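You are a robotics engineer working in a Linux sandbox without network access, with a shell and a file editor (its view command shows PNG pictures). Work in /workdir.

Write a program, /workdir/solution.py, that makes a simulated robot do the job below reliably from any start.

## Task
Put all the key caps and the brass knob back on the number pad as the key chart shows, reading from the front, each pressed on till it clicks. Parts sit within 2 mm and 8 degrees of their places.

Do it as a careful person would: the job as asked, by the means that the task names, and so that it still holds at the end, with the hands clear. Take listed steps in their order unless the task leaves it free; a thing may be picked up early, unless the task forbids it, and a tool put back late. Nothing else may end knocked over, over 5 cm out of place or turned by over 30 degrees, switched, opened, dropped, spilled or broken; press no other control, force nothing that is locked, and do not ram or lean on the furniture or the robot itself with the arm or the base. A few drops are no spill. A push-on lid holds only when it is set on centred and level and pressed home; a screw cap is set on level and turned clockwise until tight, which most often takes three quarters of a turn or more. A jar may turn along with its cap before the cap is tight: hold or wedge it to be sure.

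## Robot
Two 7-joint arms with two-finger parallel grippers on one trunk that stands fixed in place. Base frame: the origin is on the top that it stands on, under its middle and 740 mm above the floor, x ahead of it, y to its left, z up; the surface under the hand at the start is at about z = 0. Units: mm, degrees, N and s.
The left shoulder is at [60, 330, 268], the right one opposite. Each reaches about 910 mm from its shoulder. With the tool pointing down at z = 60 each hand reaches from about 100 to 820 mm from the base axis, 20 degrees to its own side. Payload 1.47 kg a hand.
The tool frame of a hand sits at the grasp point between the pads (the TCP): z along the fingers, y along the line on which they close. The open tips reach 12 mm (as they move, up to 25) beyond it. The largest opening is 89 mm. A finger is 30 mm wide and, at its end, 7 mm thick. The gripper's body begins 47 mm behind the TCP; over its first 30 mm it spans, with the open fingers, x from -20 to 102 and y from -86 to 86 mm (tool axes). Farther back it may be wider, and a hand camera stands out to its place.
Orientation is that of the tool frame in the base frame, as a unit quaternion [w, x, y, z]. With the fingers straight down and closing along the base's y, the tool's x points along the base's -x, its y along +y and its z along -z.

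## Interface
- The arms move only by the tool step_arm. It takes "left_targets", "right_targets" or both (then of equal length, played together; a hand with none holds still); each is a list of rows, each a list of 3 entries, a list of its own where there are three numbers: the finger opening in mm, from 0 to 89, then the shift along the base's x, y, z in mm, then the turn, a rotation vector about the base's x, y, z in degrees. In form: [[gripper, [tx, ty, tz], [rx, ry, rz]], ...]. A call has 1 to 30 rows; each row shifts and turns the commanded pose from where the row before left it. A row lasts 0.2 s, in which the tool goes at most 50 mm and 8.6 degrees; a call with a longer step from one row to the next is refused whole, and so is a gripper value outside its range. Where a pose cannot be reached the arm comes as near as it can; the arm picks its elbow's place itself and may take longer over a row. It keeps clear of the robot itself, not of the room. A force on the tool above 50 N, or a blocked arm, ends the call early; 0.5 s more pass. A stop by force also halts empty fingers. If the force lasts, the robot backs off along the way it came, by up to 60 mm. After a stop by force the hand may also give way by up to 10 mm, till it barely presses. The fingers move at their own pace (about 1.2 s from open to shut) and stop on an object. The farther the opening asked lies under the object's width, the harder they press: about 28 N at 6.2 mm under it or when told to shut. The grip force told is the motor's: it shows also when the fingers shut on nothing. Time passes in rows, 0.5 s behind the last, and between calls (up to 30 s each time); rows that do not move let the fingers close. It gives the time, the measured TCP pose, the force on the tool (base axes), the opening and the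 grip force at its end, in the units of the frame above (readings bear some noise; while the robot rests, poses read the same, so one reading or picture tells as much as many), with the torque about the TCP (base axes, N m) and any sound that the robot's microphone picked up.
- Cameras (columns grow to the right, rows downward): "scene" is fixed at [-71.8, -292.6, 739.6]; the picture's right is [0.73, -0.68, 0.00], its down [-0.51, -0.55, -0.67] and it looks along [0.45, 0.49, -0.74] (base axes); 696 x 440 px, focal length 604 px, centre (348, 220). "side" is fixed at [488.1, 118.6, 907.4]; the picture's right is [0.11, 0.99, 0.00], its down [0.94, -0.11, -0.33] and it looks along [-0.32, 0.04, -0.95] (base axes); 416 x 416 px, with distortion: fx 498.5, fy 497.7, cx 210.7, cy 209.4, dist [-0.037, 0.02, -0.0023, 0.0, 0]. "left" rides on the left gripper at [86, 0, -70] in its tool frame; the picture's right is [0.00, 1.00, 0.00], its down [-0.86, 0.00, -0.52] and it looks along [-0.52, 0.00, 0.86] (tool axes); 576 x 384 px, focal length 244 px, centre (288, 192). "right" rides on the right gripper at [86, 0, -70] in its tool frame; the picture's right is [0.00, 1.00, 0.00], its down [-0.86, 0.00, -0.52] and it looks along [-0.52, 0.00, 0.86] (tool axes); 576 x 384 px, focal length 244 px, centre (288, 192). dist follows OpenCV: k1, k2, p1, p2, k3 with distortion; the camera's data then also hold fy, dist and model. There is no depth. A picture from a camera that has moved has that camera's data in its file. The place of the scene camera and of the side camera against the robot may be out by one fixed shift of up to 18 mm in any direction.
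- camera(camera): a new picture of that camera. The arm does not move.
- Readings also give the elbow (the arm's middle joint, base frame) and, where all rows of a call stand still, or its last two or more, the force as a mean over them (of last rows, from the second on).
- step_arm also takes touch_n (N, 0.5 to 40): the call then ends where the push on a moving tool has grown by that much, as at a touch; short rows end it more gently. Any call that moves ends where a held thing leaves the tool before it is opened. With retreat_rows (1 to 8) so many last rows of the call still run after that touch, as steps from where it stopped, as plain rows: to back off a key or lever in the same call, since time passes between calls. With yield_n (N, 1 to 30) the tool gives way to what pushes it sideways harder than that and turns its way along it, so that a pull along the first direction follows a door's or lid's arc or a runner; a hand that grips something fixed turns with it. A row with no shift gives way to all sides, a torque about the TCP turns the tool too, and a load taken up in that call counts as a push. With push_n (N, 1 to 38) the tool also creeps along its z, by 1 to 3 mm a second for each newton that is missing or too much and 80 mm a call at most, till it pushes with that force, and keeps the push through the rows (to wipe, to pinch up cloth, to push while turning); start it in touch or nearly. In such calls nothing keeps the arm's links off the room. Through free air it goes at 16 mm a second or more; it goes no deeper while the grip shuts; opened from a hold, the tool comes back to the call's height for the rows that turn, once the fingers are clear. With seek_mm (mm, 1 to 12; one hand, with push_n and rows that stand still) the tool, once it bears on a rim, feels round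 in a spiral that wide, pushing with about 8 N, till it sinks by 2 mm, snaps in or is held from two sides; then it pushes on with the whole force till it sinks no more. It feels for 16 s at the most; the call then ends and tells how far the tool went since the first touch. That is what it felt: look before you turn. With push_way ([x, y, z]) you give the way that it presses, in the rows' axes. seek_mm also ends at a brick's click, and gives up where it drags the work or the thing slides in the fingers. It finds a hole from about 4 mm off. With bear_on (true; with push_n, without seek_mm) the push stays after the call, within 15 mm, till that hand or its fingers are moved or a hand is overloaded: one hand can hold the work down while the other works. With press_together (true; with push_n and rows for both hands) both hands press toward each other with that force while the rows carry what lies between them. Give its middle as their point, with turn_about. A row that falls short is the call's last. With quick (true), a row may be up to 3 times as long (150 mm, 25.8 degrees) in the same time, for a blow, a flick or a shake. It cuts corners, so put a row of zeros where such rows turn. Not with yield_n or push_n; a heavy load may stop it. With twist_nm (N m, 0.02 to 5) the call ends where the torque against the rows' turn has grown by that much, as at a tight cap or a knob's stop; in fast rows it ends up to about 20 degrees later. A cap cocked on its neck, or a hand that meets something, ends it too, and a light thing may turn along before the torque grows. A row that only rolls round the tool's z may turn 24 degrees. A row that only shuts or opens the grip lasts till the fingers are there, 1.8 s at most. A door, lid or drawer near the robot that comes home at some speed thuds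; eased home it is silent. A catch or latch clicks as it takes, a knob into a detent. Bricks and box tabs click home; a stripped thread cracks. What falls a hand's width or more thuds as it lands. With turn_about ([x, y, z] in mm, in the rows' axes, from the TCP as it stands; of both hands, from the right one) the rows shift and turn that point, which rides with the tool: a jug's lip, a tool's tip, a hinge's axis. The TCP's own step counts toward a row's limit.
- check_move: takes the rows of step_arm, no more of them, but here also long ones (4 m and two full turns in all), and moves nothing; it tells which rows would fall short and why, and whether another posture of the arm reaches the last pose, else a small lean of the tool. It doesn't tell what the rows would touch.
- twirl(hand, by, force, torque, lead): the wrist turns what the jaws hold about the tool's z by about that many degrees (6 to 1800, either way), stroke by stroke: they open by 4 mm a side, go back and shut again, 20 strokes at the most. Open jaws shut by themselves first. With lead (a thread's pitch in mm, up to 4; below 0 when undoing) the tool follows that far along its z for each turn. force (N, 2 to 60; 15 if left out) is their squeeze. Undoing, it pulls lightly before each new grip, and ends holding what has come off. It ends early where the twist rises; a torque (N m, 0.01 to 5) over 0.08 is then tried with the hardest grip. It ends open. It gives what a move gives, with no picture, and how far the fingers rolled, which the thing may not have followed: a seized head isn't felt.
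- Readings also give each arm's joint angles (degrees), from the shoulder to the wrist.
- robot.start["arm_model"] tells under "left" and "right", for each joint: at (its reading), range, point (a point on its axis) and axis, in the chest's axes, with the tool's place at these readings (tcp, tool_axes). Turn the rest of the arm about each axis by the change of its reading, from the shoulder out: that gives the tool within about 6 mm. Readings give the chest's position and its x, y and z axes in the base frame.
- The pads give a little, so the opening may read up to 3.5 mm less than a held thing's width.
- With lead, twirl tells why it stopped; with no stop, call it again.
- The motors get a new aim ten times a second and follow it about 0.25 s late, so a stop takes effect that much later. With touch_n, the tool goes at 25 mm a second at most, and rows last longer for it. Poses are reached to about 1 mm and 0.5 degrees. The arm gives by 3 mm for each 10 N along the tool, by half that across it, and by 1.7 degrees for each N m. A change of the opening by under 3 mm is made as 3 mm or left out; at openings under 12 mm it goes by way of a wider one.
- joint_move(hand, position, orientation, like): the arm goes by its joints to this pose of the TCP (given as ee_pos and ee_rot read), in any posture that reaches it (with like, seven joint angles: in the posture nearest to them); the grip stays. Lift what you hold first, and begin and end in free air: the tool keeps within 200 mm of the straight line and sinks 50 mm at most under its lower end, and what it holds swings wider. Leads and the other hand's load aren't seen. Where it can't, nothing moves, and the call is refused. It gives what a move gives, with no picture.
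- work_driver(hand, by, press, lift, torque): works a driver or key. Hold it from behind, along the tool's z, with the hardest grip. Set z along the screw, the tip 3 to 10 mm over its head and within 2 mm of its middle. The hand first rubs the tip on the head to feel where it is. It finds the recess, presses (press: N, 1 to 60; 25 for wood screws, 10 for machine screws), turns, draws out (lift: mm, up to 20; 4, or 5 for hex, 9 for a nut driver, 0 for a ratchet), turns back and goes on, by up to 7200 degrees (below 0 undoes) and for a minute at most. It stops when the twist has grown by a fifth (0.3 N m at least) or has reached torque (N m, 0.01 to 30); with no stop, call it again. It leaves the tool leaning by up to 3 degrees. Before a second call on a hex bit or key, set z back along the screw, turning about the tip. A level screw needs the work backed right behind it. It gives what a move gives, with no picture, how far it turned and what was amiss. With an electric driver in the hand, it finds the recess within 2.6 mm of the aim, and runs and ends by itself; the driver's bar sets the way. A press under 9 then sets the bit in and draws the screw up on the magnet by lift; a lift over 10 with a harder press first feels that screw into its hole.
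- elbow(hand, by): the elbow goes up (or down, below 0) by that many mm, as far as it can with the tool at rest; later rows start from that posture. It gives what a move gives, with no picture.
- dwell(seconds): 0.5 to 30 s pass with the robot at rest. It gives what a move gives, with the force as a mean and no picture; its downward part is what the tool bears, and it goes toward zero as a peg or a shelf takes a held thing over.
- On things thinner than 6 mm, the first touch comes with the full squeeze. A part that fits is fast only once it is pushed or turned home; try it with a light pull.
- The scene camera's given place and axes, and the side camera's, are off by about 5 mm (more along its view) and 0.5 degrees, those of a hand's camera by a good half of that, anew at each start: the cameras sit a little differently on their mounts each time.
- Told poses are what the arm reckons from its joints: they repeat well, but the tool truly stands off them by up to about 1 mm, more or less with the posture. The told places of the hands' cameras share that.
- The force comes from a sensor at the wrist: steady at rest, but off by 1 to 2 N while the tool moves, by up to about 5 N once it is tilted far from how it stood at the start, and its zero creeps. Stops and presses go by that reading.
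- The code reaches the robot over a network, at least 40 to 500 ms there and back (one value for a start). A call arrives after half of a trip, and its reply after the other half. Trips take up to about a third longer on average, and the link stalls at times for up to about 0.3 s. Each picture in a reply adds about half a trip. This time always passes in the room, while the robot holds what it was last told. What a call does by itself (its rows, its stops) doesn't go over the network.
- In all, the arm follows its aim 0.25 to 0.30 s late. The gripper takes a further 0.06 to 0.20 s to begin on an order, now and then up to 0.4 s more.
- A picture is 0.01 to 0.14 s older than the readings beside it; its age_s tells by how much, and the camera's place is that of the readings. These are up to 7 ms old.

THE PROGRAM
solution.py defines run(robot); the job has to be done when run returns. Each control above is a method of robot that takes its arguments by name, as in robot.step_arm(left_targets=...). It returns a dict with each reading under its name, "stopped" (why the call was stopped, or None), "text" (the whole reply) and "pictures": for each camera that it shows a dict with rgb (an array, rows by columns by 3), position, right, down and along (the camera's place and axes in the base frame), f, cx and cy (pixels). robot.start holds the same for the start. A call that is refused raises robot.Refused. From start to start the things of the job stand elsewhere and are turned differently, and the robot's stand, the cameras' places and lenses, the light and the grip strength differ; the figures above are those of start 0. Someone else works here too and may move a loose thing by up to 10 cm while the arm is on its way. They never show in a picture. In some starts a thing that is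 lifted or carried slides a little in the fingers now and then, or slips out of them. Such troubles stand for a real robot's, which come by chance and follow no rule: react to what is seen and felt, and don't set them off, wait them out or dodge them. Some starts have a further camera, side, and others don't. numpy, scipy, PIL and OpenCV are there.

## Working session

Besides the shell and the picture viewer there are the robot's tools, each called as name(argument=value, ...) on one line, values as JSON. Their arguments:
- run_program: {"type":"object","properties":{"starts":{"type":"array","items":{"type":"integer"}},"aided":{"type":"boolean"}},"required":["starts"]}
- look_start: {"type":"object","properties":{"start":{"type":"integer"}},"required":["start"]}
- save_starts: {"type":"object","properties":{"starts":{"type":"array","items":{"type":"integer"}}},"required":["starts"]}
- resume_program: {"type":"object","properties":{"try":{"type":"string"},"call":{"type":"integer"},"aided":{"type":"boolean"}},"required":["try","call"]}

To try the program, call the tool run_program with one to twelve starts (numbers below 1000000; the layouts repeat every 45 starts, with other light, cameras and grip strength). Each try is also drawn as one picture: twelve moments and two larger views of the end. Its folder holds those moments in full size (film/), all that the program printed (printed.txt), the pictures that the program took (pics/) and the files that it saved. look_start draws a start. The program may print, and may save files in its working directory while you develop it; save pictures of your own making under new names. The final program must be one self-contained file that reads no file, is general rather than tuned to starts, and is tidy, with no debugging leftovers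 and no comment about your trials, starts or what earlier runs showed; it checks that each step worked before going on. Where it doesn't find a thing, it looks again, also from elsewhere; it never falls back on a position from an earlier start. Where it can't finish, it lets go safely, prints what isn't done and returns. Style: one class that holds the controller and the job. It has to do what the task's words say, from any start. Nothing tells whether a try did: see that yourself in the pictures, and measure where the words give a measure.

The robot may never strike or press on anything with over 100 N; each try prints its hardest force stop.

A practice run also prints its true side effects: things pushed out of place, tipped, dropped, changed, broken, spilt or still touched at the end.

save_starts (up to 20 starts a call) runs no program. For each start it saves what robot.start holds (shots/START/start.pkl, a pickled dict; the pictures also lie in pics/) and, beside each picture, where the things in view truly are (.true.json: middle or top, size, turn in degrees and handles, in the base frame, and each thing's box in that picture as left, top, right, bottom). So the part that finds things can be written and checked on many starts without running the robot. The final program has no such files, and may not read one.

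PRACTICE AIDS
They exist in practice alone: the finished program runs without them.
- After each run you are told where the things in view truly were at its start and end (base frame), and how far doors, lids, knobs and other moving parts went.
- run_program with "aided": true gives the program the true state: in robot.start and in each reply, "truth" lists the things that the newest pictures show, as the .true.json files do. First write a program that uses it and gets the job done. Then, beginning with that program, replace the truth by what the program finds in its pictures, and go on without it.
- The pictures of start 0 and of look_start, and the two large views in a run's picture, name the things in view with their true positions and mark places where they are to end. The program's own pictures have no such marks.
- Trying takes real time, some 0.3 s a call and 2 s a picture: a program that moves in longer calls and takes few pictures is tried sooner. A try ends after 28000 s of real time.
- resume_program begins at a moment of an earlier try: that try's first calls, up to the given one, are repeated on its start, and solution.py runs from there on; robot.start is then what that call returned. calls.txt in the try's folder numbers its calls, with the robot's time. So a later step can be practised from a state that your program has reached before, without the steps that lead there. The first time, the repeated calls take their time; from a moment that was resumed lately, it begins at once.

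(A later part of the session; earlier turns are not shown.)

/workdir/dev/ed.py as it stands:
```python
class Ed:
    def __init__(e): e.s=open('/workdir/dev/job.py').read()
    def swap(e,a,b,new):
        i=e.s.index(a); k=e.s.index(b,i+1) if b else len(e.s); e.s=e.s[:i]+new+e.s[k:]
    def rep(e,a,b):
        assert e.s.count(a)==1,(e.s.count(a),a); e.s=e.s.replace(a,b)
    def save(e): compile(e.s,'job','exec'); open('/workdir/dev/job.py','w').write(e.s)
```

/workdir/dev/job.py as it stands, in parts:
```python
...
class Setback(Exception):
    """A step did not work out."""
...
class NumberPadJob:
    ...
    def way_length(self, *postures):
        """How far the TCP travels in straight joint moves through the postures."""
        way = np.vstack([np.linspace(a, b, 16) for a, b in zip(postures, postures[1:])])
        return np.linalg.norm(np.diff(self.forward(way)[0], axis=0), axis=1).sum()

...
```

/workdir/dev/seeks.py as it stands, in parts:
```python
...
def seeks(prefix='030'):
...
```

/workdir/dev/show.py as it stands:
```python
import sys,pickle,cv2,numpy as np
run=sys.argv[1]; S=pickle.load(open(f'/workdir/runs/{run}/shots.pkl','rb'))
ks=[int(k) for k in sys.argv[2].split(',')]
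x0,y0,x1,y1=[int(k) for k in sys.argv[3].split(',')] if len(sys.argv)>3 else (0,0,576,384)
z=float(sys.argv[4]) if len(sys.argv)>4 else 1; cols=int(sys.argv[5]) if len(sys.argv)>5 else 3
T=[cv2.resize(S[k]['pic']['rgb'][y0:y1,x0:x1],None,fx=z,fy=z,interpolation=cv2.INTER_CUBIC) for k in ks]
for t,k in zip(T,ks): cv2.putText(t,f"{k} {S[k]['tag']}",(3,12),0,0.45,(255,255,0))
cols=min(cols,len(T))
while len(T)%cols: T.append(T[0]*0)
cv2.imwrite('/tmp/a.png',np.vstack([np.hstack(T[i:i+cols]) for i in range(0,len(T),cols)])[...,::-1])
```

```bash
cd /workdir; sed -n 1004,1530p dev/job.py
```

```text
    # ---------------------------------------------------------------- searching

    def off_mats(self, spot):
        """How far a spot lies outside the mats."""
        return -max(cv2.pointPolygonTest(mat, tuple(spot), True) for mat in self.mats)

    def spots_round_mats(self, margin):
        """A grid of spots on the mats and so many mm around them, on this side of the walls."""
        grid = self.pad[:2] + np.mgrid[-300:301:12, -420:421:12].reshape(2, -1).T
        grid = grid[np.all([grid @ normal[:2] < offset + 10 for normal, offset in self.walls], 0)]
        return grid[[self.off_mats(spot) < margin for spot in grid]]

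    def note_parts(self, view, spot, size):
        """Takes note of the loose parts that the picture shows around a spot."""
        for name, (score, place, yaw) in self.parts_in(view, spot, size).items():
            if name in self.seated or self.is_over_pad(place):
                continue
            if self.off_mats(place[:2]) > 5:
                place = unproject(view, project(view, place[None]), place[2] - MAT_TOP)[0]
            rivals = [other for other, (_, there, _) in self.loose.items() if np.linalg.norm(there - place) < 14]
            if size < 100 or all(self.loose[other][0] < score for other in rivals + [name] if other in self.loose):
                for other in rivals:
                    del self.loose[other]
                self.loose[name], self.last_seen[name] = (score, place, yaw), place

    def survey(self):
        """Looks over the mats till all parts are seen."""
        grid = self.spots_round_mats(12)
        points = np.c_[grid, np.full(len(grid), CAP_TOP)]
        unseen = np.ones(len(grid), bool)
        nearness = np.maximum(0, 1 - np.sum((grid[:, None] - grid) ** 2, 2) / 90 ** 2)
        while unseen.any() and len(self.loose) < len(ORDER):
            spot = grid[(nearness @ unseen).argmax()]
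            away = np.linalg.norm(grid - spot, axis=1)
            shown = away < 0
            if self.face(spot):
                view = self.look()
                self.note_parts(view, spot, 250)
                shown = in_sight(view, points, 36) & (away < 110)
            unseen[shown if unseen[shown].any() else away < 90] = False

    def look_round(self, spot):
        """Views of a spot from all sides that the arm can reach."""
        views = []
        for yaw in self.random.uniform(0, 90) + np.arange(0, 360, 90):
            if self.face(spot, (yaw, yaw - 25, yaw + 25), beyond=8):
                views.append(self.look())
                self.note_parts(views[-1], spot, 250)
        return views

    def examine(self, name, spot, reach):
        """Looks round a spot and fits a part's shape there, roughly and then closely: likeness, middle, axes."""
        views = self.look_round(spot)
        rough = self.fit_solid(views, name, spot, reach)
        if rough[0] < 0:
            return rough
        return max(rough, self.fit_solid(views, name, rough[1][:2], 8), key=lambda fit: fit[0])

    def seek(self, name):
        """Looks for a part, upright or fallen, ever farther from where it was last: its middle and axes, or None."""
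        self.loose = {other: (0.0, place, yaw) for other, (_, place, yaw) in self.loose.items() if other != name}
        self.fallen.pop(name, None)
        near, enough = self.last_seen.get(name, self.pad)[:2], 0.12 if name == KNOB else 0.2
        spots = sorted(self.spots_round_mats(100), key=lambda spot: np.linalg.norm(spot - near) + self.off_mats(spot))
        spots.insert(0, near)
        best, pose = enough - 0.07, None
        while spots and best < enough:
            spot = spots[0]
            spots = [other for other in spots if np.linalg.norm(other - spot) > 115]
            score, centre, axes = self.examine(name, spot, 110)
            if score > enough - 0.08 and np.linalg.norm(centre[:2] - spot) > (35 if score > 0.35 else 12):
                score, centre, axes = self.examine(name, centre[:2], 24)
            print("  ", name, "sought", spot.round(), round(score, 2), score > 0 and (centre.round(1).tolist(), axes[:, 2].round(2).tolist()), name in self.loose)
            if name in self.loose:
                _, place, yaw = self.loose[name]
                if score < enough or axes[2, 2] > 0.985 or np.linalg.norm(centre[:2] - place[:2]) > 12:
                    return place - self.height_of(name) / 2 * UP, turn("z", yaw)
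                del self.loose[name]
            if score > enough or score > best and self.is_over_pad(centre):
                best, pose = score, (centre, axes)
        if pose:
            self.last_seen[name], self.fallen[name] = pose[0], pose[0] + self.solid(name).corners @ pose[1].T
        return pose

    # ---------------------------------------------------------------- choosing a grip

    def height_of(self, name):
        return KNOB_HEIGHT if name == KNOB else CAP_HEIGHT

    def seat_of(self, name):
        return SHAFT if name == KNOB else SEATS[name]

    def top_in_grip(self, name, turned):
        """The top's length along the fingers' width, and its width between them."""
        return TOPS[name][::-1] if turned % 180 else TOPS[name]

    def lowest_tips(self, name, spot, rotation, opening):
        """How low the middle between the fingertips can go at a spot before a finger meets anything but the part."""
        x, y, z = np.mgrid[-16:17:4, -3:15:3.5, -40:1:4].reshape(3, -1)
        finger = np.c_[x, y + opening / 2, z][(y < 8) | (z < -18)]
        fingers = np.vstack([finger, finger * (1, -1, 1)]) @ rotation.T
        return (self.relief(spot + fingers[:, :2], name) - fingers[:, 2]).max()

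    def fingers_are_free(self, name, grip):
        _, place, yaw = self.loose[name]
        yaw, width = yaw + grip.turn, self.top_in_grip(name, grip.turn)[1]
        return self.lowest_tips(name, place[:2] + grip.offset * heading(yaw), facing(yaw), width + 10) < MAT_TOP + 3

    def pick_stops(self, place, yaw, grip):
        """The tool's orientation over a part's top, and where it goes: to arrive, to look, and down at the top."""
        rotation = facing(yaw + grip.turn)
        return rotation, *(place - rotation @ (grip.offset, 0, away) for away in (90, 70, 17))

    def pad_stops(self, name, yaw):
        """The tool's orientation at the pad, and where it goes: to arrive, to look, down at the seat, and to leave."""
        outlook, seat = self.pad[:2] + 35 * heading(yaw), self.on_pad(self.seat_of(name), 0)[:2]
        return facing(yaw), np.r_[outlook, TRAVEL_Z], np.r_[outlook, 80], np.r_[seat, 55], np.r_[seat, TRAVEL_Z]

    def choose_grip(self, name):
        """The easiest grip to take an upright part and set it on with; None if all are cramped."""
        _, place, yaw = self.loose[name]
        best, choice = 4.0, None
        for turned in range(0, 360, 30 if name == KNOB else 90):
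            grips = (Grip(turned, offset, None) for offset in (0, -5, 5))
            grip = next((grip for grip in grips if self.fingers_are_free(name, grip)), None)
            if grip is None:
                continue
            slack = max(0, self.top_in_grip(name, turned)[1] - 16) / 2
            cost, posture = self.plan(*self.pick_stops(place, yaw, grip), slack=slack)
            cost += abs(grip.offset) / 16 + slack / 20 + self.tried[name, turned]
            for seat_yaw in self.pad[3] + np.array([0, 180] if name == KNOB else [turned - 90]) if cost < best else []:
                total = cost + self.plan(*self.pad_stops(name, seat_yaw), slack=slack, after=posture)[0]
                if total < best:
                    best, choice = total, grip._replace(seat_yaw=seat_yaw)
        print("  ", name, "grip", choice and choice[:2], round(best, 2))
        return choice

    def possible_holds(self, name, centre, axes):
        """The holds for which the fingers have room, with a cost where they are slight or leave the part fallen."""
        solid = self.solid(name)
        surface = np.vstack([solid.corners, solid.points]) @ axes.T
        lines = zip(axes.T, np.ptp(solid.corners, axis=0))
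        if name == KNOB:
            x, y, z = axes[:, 2]
            yaws = np.arange(0, 180, 30) if abs(z) > 0.95 else [np.degrees(np.arctan2(x, -y))]
            lines = [(np.r_[heading(yaw), 0], np.ptp(solid.corners)) for yaw in yaws] + [(axes[:, 2], KNOB_HEIGHT)]
        for (line, width), side, lean in product(lines, (-90, 90), range(-20, 41, 10)):
            if abs(line[2]) > 0.75:
                continue
            yaw = np.degrees(np.arctan2(line[1], line[0])) + side
            rotation = facing(yaw, lean)
            opening = np.ptp(surface @ rotation[:, 1]) + 7
            up = axes[:, 2] @ rotation
            upright_at = np.degrees(np.arctan2(up[0], -up[2])) if abs(up[1]) < 0.7 else lean
            last_lean = min(np.arange(-20, 46, 5), key=lambda last: abs(wrap(upright_at - last)) + abs(last) / 4)
            tilt = abs(wrap(upright_at - last_lean)) if abs(up[1]) < 0.7 else 90
            cost = np.interp(tilt, *TILT_COSTS) + 3 * line[2] ** 2 + abs(lean) / 50 + opening / 50
            cost += 2 * (abs(line[2]) > 0.62) + 2 * self.tried[name, round(yaw % 360 / 45), lean]
            options = []
            for offset in (0, -4, 4, -8, 8, -12, 12, -16, 16):
                spot = centre[:2] + offset * heading(yaw)
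                tips = np.r_[spot, max(centre[2] - 1, self.lowest_tips(name, spot, rotation, opening) + 1.5)]
                x, _, z = ((centre + surface - tips) @ rotation).T
                bite = np.minimum(15 - np.abs(x), -z).max()
                if bite > 2:
                    hold = Hold(yaw, lean, tips - rotation[:, 2] * tip_reach(width), opening, width, last_lean)
                    options.append((cost + max(0, 6 - bite) ** 2 / 3 + abs(offset) / 16, hold))
            if options:
                yield min(options, key=lambda option: option[0])

    def choose_hold(self, name, centre, axes):
        """The best hold on a part that the arm can reach, and the arm's posture above it."""
        best, choice = np.inf, None
        for cost, hold in sorted(self.possible_holds(name, centre, axes), key=lambda option: option[0]):
            if cost < best:
                stops = np.r_[hold.position[:2], TRAVEL_Z], hold.position
                strain, posture = self.plan(facing(hold.yaw, hold.lean), *stops, slack=max(0, hold.width - 20) / 2)
                if cost + strain < best:
                    best, choice = cost + strain, (hold, posture)
        print("  ", name, "hold", choice and np.round([*choice[0][:2], *choice[0][2], *choice[0][3:]]), round(best, 2))
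        return choice

    # ---------------------------------------------------------------- handling a part

    def holds_something(self):
        return self.state["left_opening"] > self.opening + 3 and self.state["left_grasp_force"] > 5

    def check_hold(self, name, grip):
        width = self.top_in_grip(name, grip.turn)[1] + SKIRT / 2
        if not self.holds_something() or abs(self.state["left_opening"] - width) > 3:
            raise Setback("it is not in the fingers as it should be")

    def grasp(self, name, grip):
        """Looks at the part again, feels for its top and grips it. Gives where the top is, in the tool's axes."""
        _, expected, expected_yaw = self.loose.pop(name)
        width = self.top_in_grip(name, grip.turn)[1]
        rotation, above, outlook, low = self.pick_stops(expected, expected_yaw, grip)
        self.travel(above, rotation, self.plan(rotation, above, outlook, low)[1])
        self.slide(outlook, opening=0)
        view = self.look()
        self.note_parts(view, expected[:2], 70)
        if name not in self.loose:
            raise Setback("it is no longer where it was seen")
        _, place, yaw = self.loose[name]
        moved = np.linalg.norm(place - expected) > 8 or abs(wrap(yaw - expected_yaw)) > 15
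        if moved or not self.fingers_are_free(name, grip):
            raise Setback("it does not lie as it was seen")
        del self.loose[name]
        rotation = facing(yaw + grip.turn)
        touch = place - rotation @ (grip.offset, 0, tip_reach(0))
        self.approach(touch + 3.5 * UP, rotation)
        top = place[2] + self.feel_down(10.5) - touch[2]
        place = unproject(view, project(view, place[None]), top)[0]
        level = place - rotation @ (grip.offset, 0, tip_reach(width))
        self.slide(np.r_[level[:2], self.aim[2] + 4.5])
        self.slide(opening=width + 10, rest=1)
        self.sink_to(level[2] - self.height_of(name) + 5)
        self.slide(opening=width - 6, rest=2)
        print("   top", round(top, 2), "depth", round(level[2] - self.position[2], 2), "opening", self.state["left_opening"], np.round((place - self.position) @ self.rotation, 1))
        self.check_hold(name, grip)
        return (place - self.position) @ self.rotation

    def sight_held(self, view, name, grip, held, reach):
        """How clearly and where the held part's top shows, in the tool's axes, if it is no deeper in the fingers."""
        axes = self.rotation @ DOWN
        camera = view["position"] - self.position - self.rotation @ held
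        local = dict(view, position=camera @ axes, axes=view["axes"] @ axes)
        if name == KNOB:
            score, shift, _ = self.fit_knob(local, np.zeros(3), reach)
        else:
            score, shift = self.fit_shaded(local, name, np.zeros(3), -grip.turn, reach)
        return score, held + DOWN @ shift

    def follow_held(self, view, name, grip, held):
        """Where the held part is now. If it shows well away from where it was, it has slid along the fingers."""
        sights = self.sight_held(view, name, grip, held, 1.5), self.sight_held(view, name, grip, held + (4, 0, 0), 3.5)
        score, seen = max(sights, key=lambda sight: sight[0] - 0.012 * np.linalg.norm(sight[1] - held))
        print("   held", round(score, 2), np.round(seen - held, 1)[:2])
        if score < LIKENESS[name] - 0.17 or abs(seen[1] - held[1]) > 2:
            raise Setback("it has shifted in the fingers")
        camera = (view["position"] - self.position) @ self.rotation
        slid = camera + (seen - camera) * (held[0] - camera[0]) / (seen[0] - camera[0])
        return slid if slid[2] - held[2] > 0.9 else seen

    def has_neighbour(self, name):
        """Whether a seated cap stands so near the part's seat that the fingers come to rest on it."""
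        gaps = (np.abs(self.seat_of(name) - self.seat_of(other)) - np.add(TOPS[name], TOPS[other])[::-1] / 2
                for other in self.seated)
        return any(gap.max() < 7 for gap in gaps)

    def lower_onto_stem(self, name, grip, held):
        """Lowers the held part till its stem is felt in the socket or, between seated caps, till it is just over it."""
        perch = self.on_pad(self.seat_of(name), (SHAFT_TOP if name == KNOB else STEM_TOP) + self.height_of(name))
        hemmed_in = name != KNOB and self.has_neighbour(name)
        force, enough = (6.0, 2.6) if name == KNOB else (2.2, 1.4)
        drift = np.zeros(3)
        for shift in [(0, 0)] * 6 if hemmed_in else FEELERS:
            landing = perch + self.rotation @ (np.r_[shift, 0] - held) - drift
            hover = max(landing[2], hemmed_in * (SEATED_TOP + tip_reach(self.state["left_opening"]))) + 5
            self.slide(np.r_[landing[:2], self.aim[2]])
            self.slide(np.r_[landing[:2], hover], touch_n=4)
            self.feel_down(15, force)
            print("   sunk", np.round(self.position + self.rotation @ held - perch, 1), round(self.position[2], 1))
            if (self.position + self.rotation @ held - perch)[2] < -enough:
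                return
            held = self.follow_held(self.look(), name, grip, held)
            miss = self.position + self.rotation @ held - perch
            on_neighbours = hemmed_in and self.position[2] < hover - 2
            if miss[2] < -enough or on_neighbours and np.linalg.norm(miss[:2]) < 0.8:
                return
            drift[:2] = 0.7 * hemmed_in * (self.position - landing)[:2]
            self.slide(np.r_[self.aim[:2], self.position[2] + 6])
        raise Setback("it did not go onto its stem")

    def sight_on_seat(self, view, name, top):
        """By how many mm and degrees a part is off its place on the pad; infinitely far if it does not show there."""
        expected, square = self.on_pad(self.seat_of(name), top), self.pad[3] - 90
        if name == KNOB:
            score, place, skew = self.fit_knob(view, expected, 5)
        else:
            score, place = self.fit_shaded(view, name, expected, square, 5)
            skew = wrap(self.fit_cap(view, name, place, square, play=12)[2] - square)
            score = max(score, self.fit_shaded(view, name, place, square + skew, 1)[0])
        print("   sits", name, round(score, 2), np.round((place - expected) @ turn("z", self.pad[3]), 1)[:2], round(skew, 1))
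        return np.linalg.norm(place - expected) if score > LIKENESS[name] - 0.12 else np.inf, skew

    def skew_on_stem(self, name):
        """Looks at the part that was left on its stem. Gives by how many degrees it is turned from square."""
        self.rise(76)
        self.slide(self.on_pad(self.seat_of(name), 76) - 25 * self.aim_rot[:, 0], opening=0, rest=2)
        offset, skew = self.sight_on_seat(self.look(), name, RESTING_TOP)
        if offset > 3 and not self.clicks:
            raise Setback("it did not stay on its stem")
        return skew

    def press_home(self, name):
        """Turns the part on its stem square under the shut fingers and presses on it, ever harder, till it clicks."""
        skew = self.skew_on_stem(name)
        touch = self.on_pad(self.seat_of(name), RESTING_TOP + tip_reach(0))
        self.slide(np.r_[touch[:2], self.aim[2]])
        self.slide(touch + 2.5 * UP, touch_n=5)
        if abs(skew) > 4.5 and not self.clicks:
            self.feel_down(8)
            self.slide(rotation=turn("z", -skew) @ self.aim_rot, rest=2)
        for depth in (10, 13, 16, 19) if name == KNOB else (5, 8, 11, 14, 17):
            spare = np.clip(HARDEST_PRESS - self.state["left_wrist_force"][2], 1, HARDEST_PRESS)
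            at_limit = self.slide(touch - depth * UP, step=0.45, touch_n=float(spare))
            print("   press", depth, round(touch[2] - self.position[2], 2), self.clicks, self.state["left_wrist_force"][2])
            if self.clicks:
                self.seated.add(name)
                self.fallen.pop(name, None)
                return
            if at_limit:
                break
        raise Setback("it did not click")

    def go_to_pad(self, name, yaws):
        """Brings the tool over the pad, at that of the yaws from which a part's seat is reached best."""
        ways = [(*self.plan(*self.pad_stops(name, yaw)), yaw) for yaw in yaws]
        _, posture, yaw = min(ways, key=lambda way: way[0])
        rotation, above, outlook, *_ = self.pad_stops(name, yaw)
        self.travel(above, rotation, posture)
        self.slide(outlook)
        self.clicks = 0

    def set_on(self, name, grip, held):
        """Carries the gripped part to the pad and leaves it on its stem."""
        score, seen = self.sight_held(self.look(), name, grip, held, 3)
        print("   held", round(score, 2), np.round(seen - held, 1)[:2])
        if score < LIKENESS[name] - 0.17:
            raise Setback("it does not show in the fingers as it should")
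        self.go_to_pad(name, [grip.seat_yaw])
        self.check_hold(name, grip)
        view = self.look()
        self.measure_pad(view)
        self.lower_onto_stem(name, grip, self.follow_held(view, name, grip, seen))
        self.slide(opening=self.state["left_opening"] + 6, rest=2)

    def rests_on_stem(self, name, centre, axes):
        """Whether a part in that pose sits on its own stem, the right way round."""
        square = name == KNOB or axes[:2, 0] @ heading(self.pad[3] - 90) > 0.95
        seat = self.on_pad(self.seat_of(name), RESTING_TOP - self.height_of(name) / 2)
        return square and axes[2, 2] > 0.97 and np.linalg.norm(centre - seat) < 3

    def let_go(self):
        """Lowers the held part till it bears on something, and leaves it there."""
        self.feel_down(self.aim[2] - 15)
        self.slide(opening=self.state["left_opening"] + 10, rest=2)
        self.rise()

    def put_down(self, name, lean=0):
        """Sets the held part down on a clear spot of a mat, where the hand can also lean the other way to take it."""
        spots = self.pad[:2] + np.mgrid[-96:97:8, -240:241:8].reshape(2, -1).T
        around = np.array([away * heading(yaw) for away in (8, 16, 23, 30, 37) for yaw in range(0, 360, 20)])
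        heights = self.relief(spots[:, None] + around, name)
        clutter = np.where(heights > MAT_TOP, 1, 0.3 * (heights < MAT_TOP)) @ (30 / np.linalg.norm(around, axis=1)) ** 3
        ranks = np.argsort(clutter + np.linalg.norm(spots - self.pad[:2] + (0, 20), axis=1) / 40)
        passed = []
        for spot in spots[ranks[clutter[ranks] < 25]]:
            if any(np.linalg.norm(spot - other) < 20 for other in passed):
                continue
            passed.append(spot)
            ways = []
            for yaw in self.pad[3] + np.arange(0, 360, 90):
                rotation = facing(yaw, lean)
                low = np.r_[spot, MAT_TOP + 8] - rotation[:, 2] * tip_reach(self.opening)
                cost, posture = self.plan(rotation, np.r_[low[:2], TRAVEL_Z], low)
                hemmed_in = self.lowest_tips(name, spot, facing(yaw), self.state["left_opening"] + 12) > MAT_TOP + 3
                if lean:
                    cost += min(2, self.plan(facing(yaw, 40 if lean < 0 else -20), low, after=posture)[0])
                ways.append((cost + 3 * hemmed_in, posture, rotation, low))
            cost, posture, rotation, low = min(ways, key=lambda way: way[0])
            if cost < 3:
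                self.travel(np.r_[low[:2], TRAVEL_Z], rotation, posture)
                if not self.slide(low + 14 * UP, touch_n=4):
                    self.let_go()
                    self.fallen[name] = np.r_[spot, MAT_TOP + 12] + self.solid(name).corners
                    return
        raise Setback("there is no clear spot to set it down")

    def comes_free(self):
        """Pulls lightly on what the fingers hold. Lets it go if it is fast."""
        self.slide(rest=2)
        height, unladen = self.aim[2], self.state["left_wrist_force"][2]
        for _ in range(2):
            self.slide(self.aim + 2.5 * UP, step=1.5, rest=3)
            print("   pull", round(unladen - self.state["left_wrist_force"][2], 1))
            if unladen - self.state["left_wrist_force"][2] > 1.4 and self.state["left_wrist_force"][2] < -1.0:
                self.slide(np.r_[self.aim[:2], height], step=1.0)
                self.slide(opening=self.state["left_opening"] + 6, rest=2)
                return False
        return True

    def relay(self, name, hold, posture):
        """Takes a part however it lies and sets it down on a mat, as nearly upright as the hand can lean."""
        self.travel(np.r_[hold.position[:2], TRAVEL_Z], facing(hold.yaw, hold.lean), posture)
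        self.slide(opening=hold.opening)
        self.approach(hold.position + 18 * UP)
        if self.slide(hold.position, step=0.8, touch_n=2.5):
            print("   touched", (self.position - hold.position).round(1))
            if self.position[2] > hold.position[2] + 3:
                raise Setback("the fingers did not get down beside it")
            self.slide(self.aim + 1.5 * UP)
        self.loose.pop(name, None)
        self.fallen.pop(name, None)
        self.slide(opening=hold.width - 7, rest=2)
        if not self.holds_something():
            self.slide(opening=hold.opening, rest=2)
            raise Setback("the fingers shut on nothing")
        if self.comes_free():
            self.put_down(name, hold.last_lean)
        elif np.linalg.norm((self.last_seen[name] - self.on_pad(self.seat_of(name), 0))[:2]) < 3:
            self.seated.add(name)
        else:
            raise Setback("what the fingers took is not loose")

    @contextmanager
    def attempt(self, name, *manner):
        """Weighs against that manner of handling the part, more so after a setback, and leaves the hand empty."""
        self.tried[(name, *manner)] += 0.25
        try:
            yield
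        except Setback as setback:
            print(f"{name}: {setback}")
            self.tried[(name, *manner)] += 0.75
            if self.holds_something():
                self.put_down(name)
        finally:
            self.last_seen[name] = self.position + self.rotation[:, 2] * tip_reach(0)
            if self.holds_something():
                self.let_go()

    def refit(self, name, may_move_it):
        """One attempt at a part. Tells whether another is worth making now."""
        grip = name in self.loose and self.choose_grip(name)
        pose = not grip and (may_move_it or name not in self.loose) and self.seek(name)
        if pose and name in self.loose:
            grip = self.choose_grip(name)
        if grip:
            with self.attempt(name, grip.turn):
                self.set_on(name, grip, self.grasp(name, grip))
                self.press_home(name)
        elif pose and self.rests_on_stem(name, *pose) and self.tried[name, "as it rests"] < 2:
            with self.attempt(name, "as it rests"):
                self.go_to_pad(name, self.pad[3] + np.arange(0, 360, 90))
                self.press_home(name)
        elif pose and (way := self.choose_hold(name, *pose)):
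            hold, posture = way
            with self.attempt(name, round(hold.yaw % 360 / 45), hold.lean):
                self.relay(name, hold, posture)
        else:
            return False
        return True

    # ---------------------------------------------------------------- the job

    def get_ready(self):
        """Finds the mats, the pad and the parts."""
        self.find_mats()
        self.find_pad()
        self.calibrate()
        self.survey()

    def refit_all(self):
        """Goes over the parts several times. Those that are hard to get at wait till the others are out of the way."""
        for lap in range(4):
            for name in ORDER:
                for _ in range(7):
                    try:
                        if name in self.seated or not self.refit(name, may_move_it=lap > 0):
                            break
                    except Setback as setback:
                        print(f"{name}: {setback}")

    def inspect(self):
        """Looks the pad over from several sides. Gives the parts that clicked but do not show square on their seats."""
        doubtful = set(self.seated)
        for yaw in self.pad[3] + np.array([0, 180, 90, 270]):
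            if doubtful and self.face(self.on_pad((10, 0), 0)[:2], [yaw], beyond=45):
                view = self.look()
                self.measure_pad(view)
                sights = {name: self.sight_on_seat(view, name, SEATED_TOP) for name in doubtful}
                doubtful = {name for name, (offset, skew) in sights.items() if offset > 2 or abs(skew) > 8}
        return doubtful

    def withdraw(self):
        """Leaves the hand empty and well above the desk."""
        if self.holds_something():
            self.let_go()
        high = np.r_[self.aim[:2], max(self.aim[2], 190)]
        self.try_travel(high, self.aim_rot, self.plan(self.aim_rot, high)[1])

    def insist(self, step):
        """Runs a step, again after a setback, and gives its result."""
        for _ in range(2):
            try:
                return step()
            except Setback as setback:
                print(f"Once more, since {setback}")
        return step()

    def run(self):
        doubtful = set()
        try:
            self.park_right_arm()
            self.insist(self.get_ready)
            self.refit_all()
            doubtful = self.insist(self.inspect)
        except Setback as setback:
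            print(f"Stopped, since {setback}")
        try:
            self.insist(self.withdraw)
        except Setback as setback:
            print(f"The hand could not withdraw, since {setback}")
        missing = [name for name in ORDER if name not in self.seated]
        if missing:
            print("Not put back:", ", ".join(missing))
        if doubtful:
            print("Clicked, but not seen in place:", ", ".join(sorted(doubtful)))
        if not missing and not doubtful:
            print("All the key caps and the knob are on the pad, and each has clicked.")


def run(robot):
    NumberPadJob(robot).run()
```

```bash
cd /workdir/dev; cat seeks.py; echo ----; cat t_list.py; echo ----; cat t_sk.py; echo ----; cat t_all.py; echo ----; cat harness.py; echo ---; cat drv_rec2.py; ls ../runs | tail -30
```

```text
"""cases: every look_round of runs"""
from falls import *
import job
def seeks(prefix='030'):
    out=[]
    for d in sorted(glob.glob(f'/workdir/runs/{prefix}*')):
        S=pickle.load(open(d+'/shots.pkl','rb')); st=pickle.load(open(d+'/states.pkl','rb'))
        class R: start=pickle.load(open(d+'/start.pkl','rb'))
        groups=[]
        for k,s in enumerate(S):
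            s['k']=k
            if not s['tag'].startswith('seek'): continue
            g=groups and groups[-1]
            if g and g[-1]['k']==k-1 and g[-1]['tag']==s['tag'] and len(g)<4 and np.linalg.norm(np.subtract(g[0]['state']['left_ee_pos'][:2],s['state']['left_ee_pos'][:2]))<18: g.append(s)
            else: groups.append([s])
        j0=NumberPadJob(R)
        import copy
        for g in groups:
            n=g[0]['tag'].split()[1]; j=copy.copy(j0); j.__dict__.update(pickle.loads(st[g[-1]['n']-1]))
            T={t['name']:t for s in g for t in s['truth'] or []}
            out.append(dict(run=os.path.basename(d),name=n,j=j,pics=[s['pic'] for s in g],t=T.get(tname(n)),T=T,spot=np.mean([s['state']['left_ee_pos'][:2] for s in g],0),ks=[s['k'] for s in g]))
    return out
def draw(c,j,views,ce,R,lines=True):
    S=j.solid(c['name']); t=[]
    for v,p in zip(views,c['pics']):
        u=project(v,ce); im=cv2.resize(cv2.getRectSubPix(p['rgb'],(70,70),tuple(u-.5)),None,fx=2,fy=2,interpolation=cv2.INTER_CUBIC)
        f=(v['position']-ce)@R@S.normals.T>8
        for e,s in zip(S.edges,S.sides):
            if f[s].any() and lines:
                a,b=((project(v,e@R.T+ce)-u)*2+69.5); cv2.line(im,tuple((a*16).astype(int)),tuple((b*16).astype(int)),(255,0,255) if e[:,2].min()>3 else (255,255,0),1,cv2.LINE_AA,4)
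        t.append(im)
    while len(t)<4: t.append(t[0]*0)
    return np.hstack(t[:4])
if __name__=='__main__':
    C=seeks(); print(len(C))
    for k,c in enumerate(C):
        if (c['run'],c['name']) in [('030_start0','divide'),('030_start21','knob'),('030_start38','six'),('030_start44','knob'),('030_start31','times'),('030_start38','nine')] and c['t']:
            d=np.linalg.norm(c['t']['centre'][:2]-c['spot'])
            if d<130: print(k,c['run'],c['name'],c['ks'],round(d),c['t']['tilt'])
----
from seeks import *
C=seeks(sys.argv[1])
for k,c in enumerate(C):
    if c['t'] and c['t']['tilt']>8: print(k,c['run'],c['name'],c['ks'],c['t']['centre'],c['t']['tilt'],round(np.linalg.norm(c['t']['centre'][:2]-c['spot'])))
----
from seeks import *
C=seeks(sys.argv[2] if len(sys.argv)>2 else '030'); rows=[]
for k in map(int,sys.argv[1].split(',')):
    c=C[k]; j=c['j']; views=[j.view_of(p,j.mount) for p in c['pics']]; ce=np.array(c['t']['centre'])
    sc,p,R=j.fit_solid(views,c['name'],c['spot'],110)
    fo=[]
    for v in views:
        w=j.with_cues(v,c['name']); u=np.int32(project(v,ce)); fo.append(round(float(cv2.blur(w['foreign'],(13,13))[u[1],u[0]]),2) if in_sight(v,ce,16) else None)
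    s2,p2,R2=j.fit_solid(views,c['name'],ce[:2],8)
    print(k,c['name'],round(sc,2),p is not None and (p-ce).round(1),'| local',round(s2,2),p2 is not None and ((p2-ce).round(1),round(np.degrees(np.arccos(R2[2,2])))),c['t']['tilt'],fo)
    r=np.hstack([draw(c,j,views,ce,np.eye(3),False),draw(c,j,views,p2,R2) if p2 is not None else np.zeros((140,560,3),np.uint8)])
    cv2.putText(r,f"{k} {c['name']}",(3,12),0,0.45,(255,255,0)); rows.append(r)
cv2.imwrite('/tmp/a.png',np.vstack(rows)[...,::-1])
----
from seeks import *
from est import setup
cv2.setNumThreads(1)
C=seeks('030'); F=cases()
for c in F:
    if len(c['pics'])>1: setup(c); c['spot']=np.array(c['t']['centre'][:2])+(20,-10); C.append(c)
out=[]; seen=set()
for k,c in enumerate(C):
    key=(c['run'],c['name'],tuple((c['spot']/5).round()),c['t'] and tuple(np.round(np.array(c['t']['centre'])/4)))
    if key in seen or c['name']=='zero': continue
    seen.add(key)
    if len(seen)%2!=int(sys.argv[1]): continue
    j=c['j']; views=[j.view_of(p,j.mount) for p in c['pics']]
    sc,p,R=j.fit_solid(views,c['name'],c['spot'],110); t=c['t']
    near=p is not None and min([(np.linalg.norm(p-u['centre']),n) for n,u in c['T'].items()] or [(99,'')])
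    out.append(dict(k=k,run=c['run'],name=c['name'],sc=sc,p=p,R=R,t=t,d=t and np.linalg.norm(t['centre'][:2]-c['spot']),near=near,floor=p is not None and float(j.relief(p[:2],c['name'])),off=p is not None and np.linalg.norm(p[:2]-c['spot'])))
pickle.dump(out,open(f'/tmp/all{sys.argv[1]}.pkl','wb'))
----
"""dev only: logs calls and keeps pictures"""
import numpy as np,pickle,time
np.set_printoptions(suppress=True,precision=2,linewidth=200)
KEEP='fallen aim aim_rot opening mount walls mats pad tint loose seated last_seen ahead tried'.split()
class Spy:
    def __init__(s,robot,verbose=False):
        s.r=robot; s.start=robot.start; s.Refused=robot.Refused; s.shots=[]; s.last=robot.start; s.job=None; s.log=open('log.txt','w'); s.tag=''; s.n=0; s.minroom=99; s.states={}
    def __getattr__(s,name):
        f=getattr(s.r,name)
        def call(**kw):
            if s.job: s.states[s.n]=pickle.dumps({k:v for k,v in s.job.__dict__.items() if k in KEEP})
            try: r=f(**kw)
            except s.Refused as e: print(s.n,'REFUSED',e,file=s.log); raise
            s.n+=1
            if s.n>2000 or s.last['t']>3000 or len(s.shots)>330: raise RuntimeError('watchdog')
            if name=='camera':
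                j=s.job
                s.shots.append(dict(pic=r['pictures'][kw['camera']],truth=r.get('truth'),state={k:v for k,v in s.last.items() if k not in('pictures','truth','arm_model')},tag=s.tag or where(),seated=set(j.seated),mount=j.mount.copy(),pad=None if j.pad is None else j.pad.copy(),n=s.n))
                print(s.n,'PICTURE',len(s.shots)-1,s.shots[-1]['tag'],file=s.log); return r
            if 'left_ee_pos' in r:
                s.last=r; q=np.array(r['left_joint angles'])
                extra=[x.replace('the force on the tool changed by as much as was asked','touch').split('; the commanded')[0][:160] for x in r['text'].split('\n') if not x.startswith(('left_','right_','chest','t:','left joints','right joints'))]
                cl=np.array(s.job.clearances(q[None])).ravel().astype(int) if s.job and len(s.job.walls)>1 else [99]
                s.minroom=min(s.minroom,cl[0])
                dq=int(np.abs(q-kw['like']).max()) if 'like' in kw else ''
                print(s.n,name[:5],'t',r['t'],r['left_ee_pos'],'F',r['left_wrist_force'],'op',r['left_opening'],r['left_grasp_force'],'q',q.astype(int),dq,'cl',cl,extra or '',file=s.log); s.log.flush()
                if 'leant' in r['text'] or 'blocked' in r['text']: print('!!',s.n,extra)
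            return r
        return call
    def save(s):
        pickle.dump(s.shots,open('shots.pkl','wb')); pickle.dump(s.states,open('states.pkl','wb')); print('min room',s.minroom,'calls',s.n,'t',s.last['t'])

import sys
def where():
    f=sys._getframe(2)
    while f.f_code.co_name in('snapshot','look','look_round'): f=f.f_back
    return f.f_code.co_name+' '+str(f.f_locals.get('name',''))
def resume(robot,run,call):
    import job
    class F: start=pickle.load(open(f"/workdir/shots/{int(run.split('start')[1])%45}/start.pkl",'rb'))
    try: F.start=pickle.load(open(f'/workdir/runs/{run}/start.pkl','rb'))
    except OSError: pass
    j=job.NumberPadJob(F); j.__dict__.update(pickle.loads(pickle.load(open(f'/workdir/runs/{run}/states.pkl','rb'))[call]))
    spy=Spy(robot); spy.n=call; spy.job=j; j.robot=spy; j.state=robot.start; pickle.dump(F.start,open('start.pkl','wb')); return spy,j
def quiet(spy):
    """job's indented prints go to the log only"""
    import job,builtins
    def p(*a,**k):
        builtins.print(*a,**k,file=spy.log)
        if a and not str(a[0]).startswith(' '): builtins.print(f'[{spy.n}]',*a,**k)
    job.print=p
---
import sys,pickle
sys.path.insert(0,'/workdir/dev')
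from job import *
from harness import Spy,quiet
def run(robot):
    spy=Spy(robot); j=spy.job=NumberPadJob(spy); quiet(spy); pickle.dump(robot.start,open('start.pkl','wb'))
    rng=np.random.default_rng(int(abs(robot.start['left_ee_pos'][0])*10+robot.start['pictures']['left']['rgb'].sum()))
    drops=set(map(str,rng.choice(ORDER[7:],4,False))); go=j.go_to_pad
    def go_to_pad(name,yaws):
        go(name,yaws)
        if name in drops and j.holds_something():
            drops.remove(name); seat=j.on_pad(j.seat_of(name),80)
            j.slide(j.aim+rng.uniform(0,1)*(seat-j.aim)+UP*rng.choice([0,25])); j.slide(opening=j.state['left_opening']+8,rest=3)
            j.look(); t=[t for t in spy.shots[-1]['truth'] if t['name'].startswith(name) or name==KNOB and 'knob' in t['name']]
            raise Setback(f"DROP {t and (((t[0]['centre']-j.pad[:3])@turn('z',j.pad[3])).round().tolist(),t[0]['tilt'])}")
    j.go_to_pad=go_to_pad
    try: j.run()
    finally: spy.save()
032_start101
032_start112
032_start114
032_start117
032_start118
032_start119
032_start122
032_start123
032_start124
032_start127
032_start129
032_start130
033_start100
033_start104
033_start106
033_start110
033_start90
033_start93
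033_start95
033_start97
033_start98
033_start99
034_start136
034_start139
034_start142
034_start147
034_start149
034_start156
034_start160
034_start166
```

```bash
cd /workdir/dev; cp job.py job_v7.py; sed -i "s/startswith('seek')/startswith(('seek','examine'))/" seeks.py
python - <<'E'
from ed import Ed
e=Ed()
e.rep('''# Longest stage of a joint move, in mm. Short ones keep the arm on the planned way, and slow with a part in hand.
STAGE, STAGE_LADEN = 170.0, 35.0
''','''# Longest stage of a joint move, in mm. Short ones keep the arm on the planned way, and slow with a part in hand.
STAGE, STAGE_LADEN = 170.0, 35.0
# Most that each joint turns in a stage, in degrees.
STAGE_TURNS = np.array([30, 30, 30, 30, 30, 30, 45])
''')
e.rep('''                stages.extend(np.linspace(stages[-1], via, 2 + int(self.way_length(stages[-1], via) // longest))[1:])
''','''                count = max(self.way_length(stages[-1], via) / longest, *np.abs(via - stages[-1]) / STAGE_TURNS)
                stages.extend(np.linspace(stages[-1], via, 2 + int(count))[1:])
''')
e.rep('''            raise Setback(self.state["stopped"])
        return True

    def rise''','''            raise Setback(self.state["stopped"])
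        return np.abs(posture - self.joints).max() < 30

    def rise''')
e.save()
E
python lint.py
python - <<'E'
import sys; sys.path.insert(0,'/workdir/dev')
from seeks import *
C=seeks('034')
for k,c in enumerate(C):
    if c['run'][-3:] in('136','156'):
        t=c['t']; print(k,c['run'][-3:],c['name'],c['ks'][0],len(c['ks']),c['spot'].round(),t and (t['centre'],t['tilt'])) if t or c['name']=='zero' and k<16 else 0
E
grep -h "sought\|DROP" ../runs/034_start136/log.txt | cut -c1-110 | head -20
```

```text
undefined attrs set() unused {'run'}
undefined set() unused {'PITCH', 'run'}
lines 1531 long [974, 1079, 1225]
0 136 zero 54 4 [252. 374.] None
1 136 zero 58 4 [265. 344.] None
2 136 zero 62 4 [265. 345.] None
3 136 zero 66 4 [265. 364.] None
4 136 zero 70 4 [265. 356.] None
6 136 two 107 4 [246. 355.] ([246.0, 354.0, 32.0], 0)
7 136 three 115 4 [266. 314.] ([105.0, 232.0, 9.0], 93)
8 136 three 119 4 [273. 360.] ([105.0, 232.0, 9.0], 93)
9 136 three 123 4 [291. 201.] ([105.0, 232.0, 9.0], 93)
10 136 three 127 4 [242. 479.] ([105.0, 232.0, 9.0], 93)
11 136 three 131 4 [387. 273.] ([105.0, 232.0, 9.0], 93)
12 136 three 135 3 [170. 250.] ([105.0, 232.0, 9.0], 93)
13 136 three 138 4 [338. 407.] ([105.0, 232.0, 9.0], 93)
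14 136 three 142 4 [348. 527.] ([105.0, 232.0, 9.0], 93)
15 136 three 146 4 [193. 130.] ([105.0, 232.0, 9.0], 93)
16 136 three 150 4 [398. 152.] ([105.0, 232.0, 9.0], 93)
17 136 three 154 4 [306.  81.] ([105.0, 232.0, 9.0], 93)
18 136 three 158 3 [158. 562.] ([105.0, 232.0, 9.0], 93)
19 136 three 161 4 [447. 453.] ([105.0, 232.0, 9.0], 93)
20 136 three 165 4 [300.  82.] ([105.0, 232.0, 9.0], 93)
21 136 three 169 4 [ 85. 466.] ([105.0, 232.0, 9.0], 93)
22 136 knob 186 4 [308. 340.] ([308.0, 342.0, 45.0], 0)
23 136 knob 190 4 [273. 233.] ([273.0, 234.0, 12.0], 0)
28 136 three 214 4 [266. 314.] ([105.0, 232.0, 9.0], 93)
29 136 three 218 4 [290. 201.] ([105.0, 232.0, 9.0], 93)
30 136 three 222 4 [242. 465.] ([105.0, 232.0, 9.0], 93)
31 136 three 226 4 [385. 273.] ([105.0, 232.0, 9.0], 93)
32 136 three 230 3 [170. 240.] ([105.0, 232.0, 9.0], 93)
33 136 three 233 4 [363. 478.] ([105.0, 232.0, 9.0], 93)
34 136 three 237 4 [395. 155.] ([105.0, 232.0, 9.0], 93)
35 136 three 241 4 [204. 119.] ([105.0, 232.0, 9.0], 93)
36 136 three 245 4 [290. 575.] ([105.0, 232.0, 9.0], 93)
37 136 three 249 4 [170. 564.] ([105.0, 232.0, 9.0], 93)
38 136 three 253 4 [432. 380.] ([105.0, 232.0, 9.0], 93)
39 136 three 257 4 [313.  72.] ([105.0, 232.0, 9.0], 93)
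40 136 three 261 4 [392. -13.] ([105.0, 232.0, 9.0], 93)
41 136 three 265 3 [ 87. 478.] ([105.0, 232.0, 9.0], 93)
42 136 three 268 4 [ 87. 155.] ([105.0, 232.0, 9.0], 93)
43 136 three 272 4 [409. 587.] ([105.0, 232.0, 9.0], 93)
49 136 three 295 4 [264. 315.] ([105.0, 232.0, 9.0], 93)
50 136 three 299 4 [261. 374.] ([105.0, 232.0, 9.0], 93)
51 136 three 303 4 [288. 202.] ([105.0, 232.0, 9.0], 93)
52 136 three 307 4 [243. 465.] ([105.0, 232.0, 9.0], 93)
53 136 three 311 4 [384. 273.] ([105.0, 232.0, 9.0], 93)
54 136 three 315 3 [169. 237.] ([105.0, 232.0, 9.0], 93)
55 136 three 318 4 [363. 477.] ([105.0, 232.0, 9.0], 93)
56 136 three 322 4 [395. 155.] ([105.0, 232.0, 9.0], 93)
57 136 three 326 4 [206. 120.] ([105.0, 232.0, 9.0], 93)
58 136 three 330 1 [293. 582.] ([105.0, 232.0, 9.0], 93)
140 156 divide 19 4 [347.  32.] ([375.0, -6.0, 10.0], 0)
141 156 divide 23 4 [374.  -5.] ([375.0, -6.0, 10.0], 0)
142 156 seven 69 4 [361. 185.] ([352.0, 200.0, 35.0], 164)
143 156 seven 73 4 [331.  31.] ([331.0, 34.0, 13.0], 93)
144 156 seven 77 4 [320.  41.] ([322.0, 32.0, 10.0], 0)
145 156 two 107 4 [360. 174.] ([339.0, 166.0, 43.0], 180)
146 156 two 111 4 [340.  64.] ([339.0, 67.0, 13.0], 93)
147 156 two 115 4 [338.  65.] ([338.0, 57.0, 10.0], 0)
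148 156 three 127 4 [332. 168.] ([323.0, 186.0, 46.0], 93)
149 156 three 131 4 [323. 184.] ([323.0, 186.0, 46.0], 93)
150 156 three 135 4 [334. 163.] ([323.0, 186.0, 46.0], 93)
151 156 three 139 4 [325. 185.] ([323.0, 186.0, 46.0], 93)
152 156 three 143 4 [332.  43.] ([323.0, 186.0, 46.0], 93)
153 156 three 147 4 [439.  90.] ([323.0, 186.0, 46.0], 93)
154 156 three 151 4 [355. 164.] ([323.0, 186.0, 46.0], 93)
155 156 three 155 4 [343. 356.] ([323.0, 186.0, 46.0], 93)
156 156 three 159 4 [220. 116.] ([323.0, 186.0, 46.0], 93)
157 156 three 163 4 [260. 273.] ([323.0, 186.0, 46.0], 93)
158 156 three 167 4 [325. 187.] ([323.0, 186.0, 46.0], 93)
159 156 three 171 4 [415. 258.] ([323.0, 186.0, 46.0], 93)
160 156 three 175 4 [321. 185.] ([323.0, 186.0, 46.0], 93)
161 156 three 179 4 [333. 208.] ([323.0, 186.0, 46.0], 93)
162 156 three 183 4 [324. 185.] ([323.0, 186.0, 46.0], 93)
163 156 three 187 4 [331. 164.] ([328.0, 187.0, 46.0], 93)
164 156 three 191 4 [350. 204.] ([328.0, 187.0, 46.0], 93)
165 156 three 195 4 [332.  43.] ([328.0, 187.0, 46.0], 93)
166 156 three 199 4 [344. 354.] ([328.0, 187.0, 46.0], 93)
167 156 three 203 4 [436.  92.] ([328.0, 187.0, 46.0], 93)
168 156 three 207 4 [220. 117.] ([328.0, 187.0, 46.0], 93)
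169 156 three 211 4 [329. 187.] ([328.0, 187.0, 46.0], 93)
170 156 three 215 4 [259. 273.] ([328.0, 187.0, 46.0], 93)
171 156 three 219 4 [330. 186.] ([328.0, 187.0, 46.0], 93)
172 156 three 223 4 [415. 258.] ([328.0, 187.0, 46.0], 93)
173 156 three 227 4 [329. 187.] ([328.0, 187.0, 46.0], 93)
174 156 three 231 4 [425. -28.] ([328.0, 187.0, 46.0], 93)
175 156 three 235 4 [222.  -6.] ([328.0, 187.0, 46.0], 93)
176 156 three 239 4 [462. 368.] ([328.0, 187.0, 46.0], 93)
177 156 three 243 4 [233. 405.] ([328.0, 187.0, 46.0], 93)
178 156 three 247 4 [318. -75.] ([328.0, 187.0, 46.0], 93)
179 156 three 251 4 [521. 213.] ([328.0, 187.0, 46.0], 93)
180 156 three 255 4 [ 521. -102.] ([328.0, 187.0, 46.0], 93)
181 156 three 259 4 [337.  65.] ([338.0, 71.0, 10.0], 0)
182 156 plus 271 4 [299. 175.] ([305.0, 178.0, 43.0], 0)
183 156 plus 275 4 [337. 110.] ([305.0, 178.0, 43.0], 0)
184 156 plus 279 4 [292.  56.] ([305.0, 178.0, 43.0], 0)
185 156 plus 283 4 [305. 110.] ([305.0, 178.0, 43.0], 0)
186 156 plus 287 4 [307. 330.] ([305.0, 178.0, 43.0], 0)
187 156 plus 291 4 [415.  66.] ([305.0, 178.0, 43.0], 0)
188 156 plus 295 4 [428. -46.] ([305.0, 178.0, 43.0], 0)
189 156 plus 299 4 [391. 250.] ([305.0, 178.0, 43.0], 0)
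190 156 plus 303 4 [370. 192.] ([305.0, 178.0, 43.0], 0)
191 156 plus 307 4 [212. 259.] ([305.0, 178.0, 43.0], 0)
192 156 plus 311 4 [186. 126.] ([305.0, 178.0, 43.0], 0)
193 156 plus 315 4 [426. 367.] ([305.0, 178.0, 43.0], 0)
194 156 plus 319 4 [365. -39.] ([305.0, 178.0, 43.0], 0)
195 156 plus 323 4 [266. -42.] ([305.0, 178.0, 43.0], 0)
196 156 plus 327 4 [212. -28.] ([305.0, 178.0, 43.0], 0)
zero: DROP []
   zero sought [252. 374.] 0.38 ([266.2, 345.9, 31.0], [0.03, -0.0, 1.0]) False
   zero sought [266. 346.] 0.33 ([265.4, 346.1, 30.2], [0.02, 0.02, 1.0]) False
   zero sought [265. 347.] 0.3 ([263.9, 365.5, 30.4], [-0.03, 0.0, 1.0]) False
   zero sought [265. 357.] 0.33 ([263.7, 365.4, 30.4], [0.03, 0.01, 1.0]) False
   dot sought [282. 468.] 0.49 ([282.1, 468.6, 9.1], [0.01, 0.0, 1.0]) True
two: DROP ([-18.0, 10.0, 32.0], 0)
   two sought [246. 355.] 0.44 ([245.2, 353.9, 31.2], [0.03, 0.02, 1.0]) False
three: DROP ([-168.0, -101.0, 9.0], 93)
   three sought [264. 315.] 0.05 ([260.5, 375.3, 40.6], [0.05, -0.9, 0.43]) False
   three sought [289. 202.] 0.04 ([180.2, 95.7, 10.0], [0.71, 0.03, -0.7]) False
   three sought [241. 478.] 0.01 ([267.7, 378.5, 41.6], [-0.05, 0.8, -0.59]) False
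   three sought [385. 274.] 0.05 ([286.7, 338.7, 45.6], [-1.0, -0.02, 0.04]) False
   three sought [169. 250.] -inf False False
   three sought [337. 406.] -0.08 False False
   three sought [169. 382.] -inf False False
   three sought [349. 526.] -0.2 False False
   three sought [193. 130.] -inf False False
   three sought [397. 154.] -0.01 False False
   three sought [157. 562.] -0.07 False False
```

```bash
cd /workdir/dev; python t_sk.py 12,42,149,160,169,182 034; cp /tmp/a.png /tmp/b.png; python show.py 034_start136 54,55,56,57 130,20,450,300 1.5 2
```

```text
12 three 0.36 [ 0.4  0.3 -0.9] | local 0.36 (array([ 0.4,  0.3, -0.7]), 89) 93 [0.0, 0.04, 0.0]
42 three 0.36 [ 0.1  0.1 -1.3] | local 0.36 (array([ 0.1,  0. , -1.3]), 93) 93 [None, 0.0, 0.0, 0.0]
149 three 0.2 [ 23.3 -23.1  -6.6] | local 0.04 (array([-0.5, -0.1, -0.9]), 94) 93 [0.0, 0.0, 0.0, 0.0]
160 three 0.2 [ 9.  25.   1.8] | local 0.07 (array([-0.2, -0.2, -1.4]), 91) 93 [0.0, 0.0, 0.0, 0.0]
169 three 0.11 [-0.4  0.9 -0.7] | local 0.1 (array([-0.4,  0.9, -0.7]), 93) 93 [0.0, 0.0, 0.0, 0.0]
182 plus 0.19 [ 36.2 -67.9 -34.3] | local 0.28 (array([-0.3,  0.4, -0.9]), 3) 0 [0.0, 0.0, 0.0, 0.0]
```

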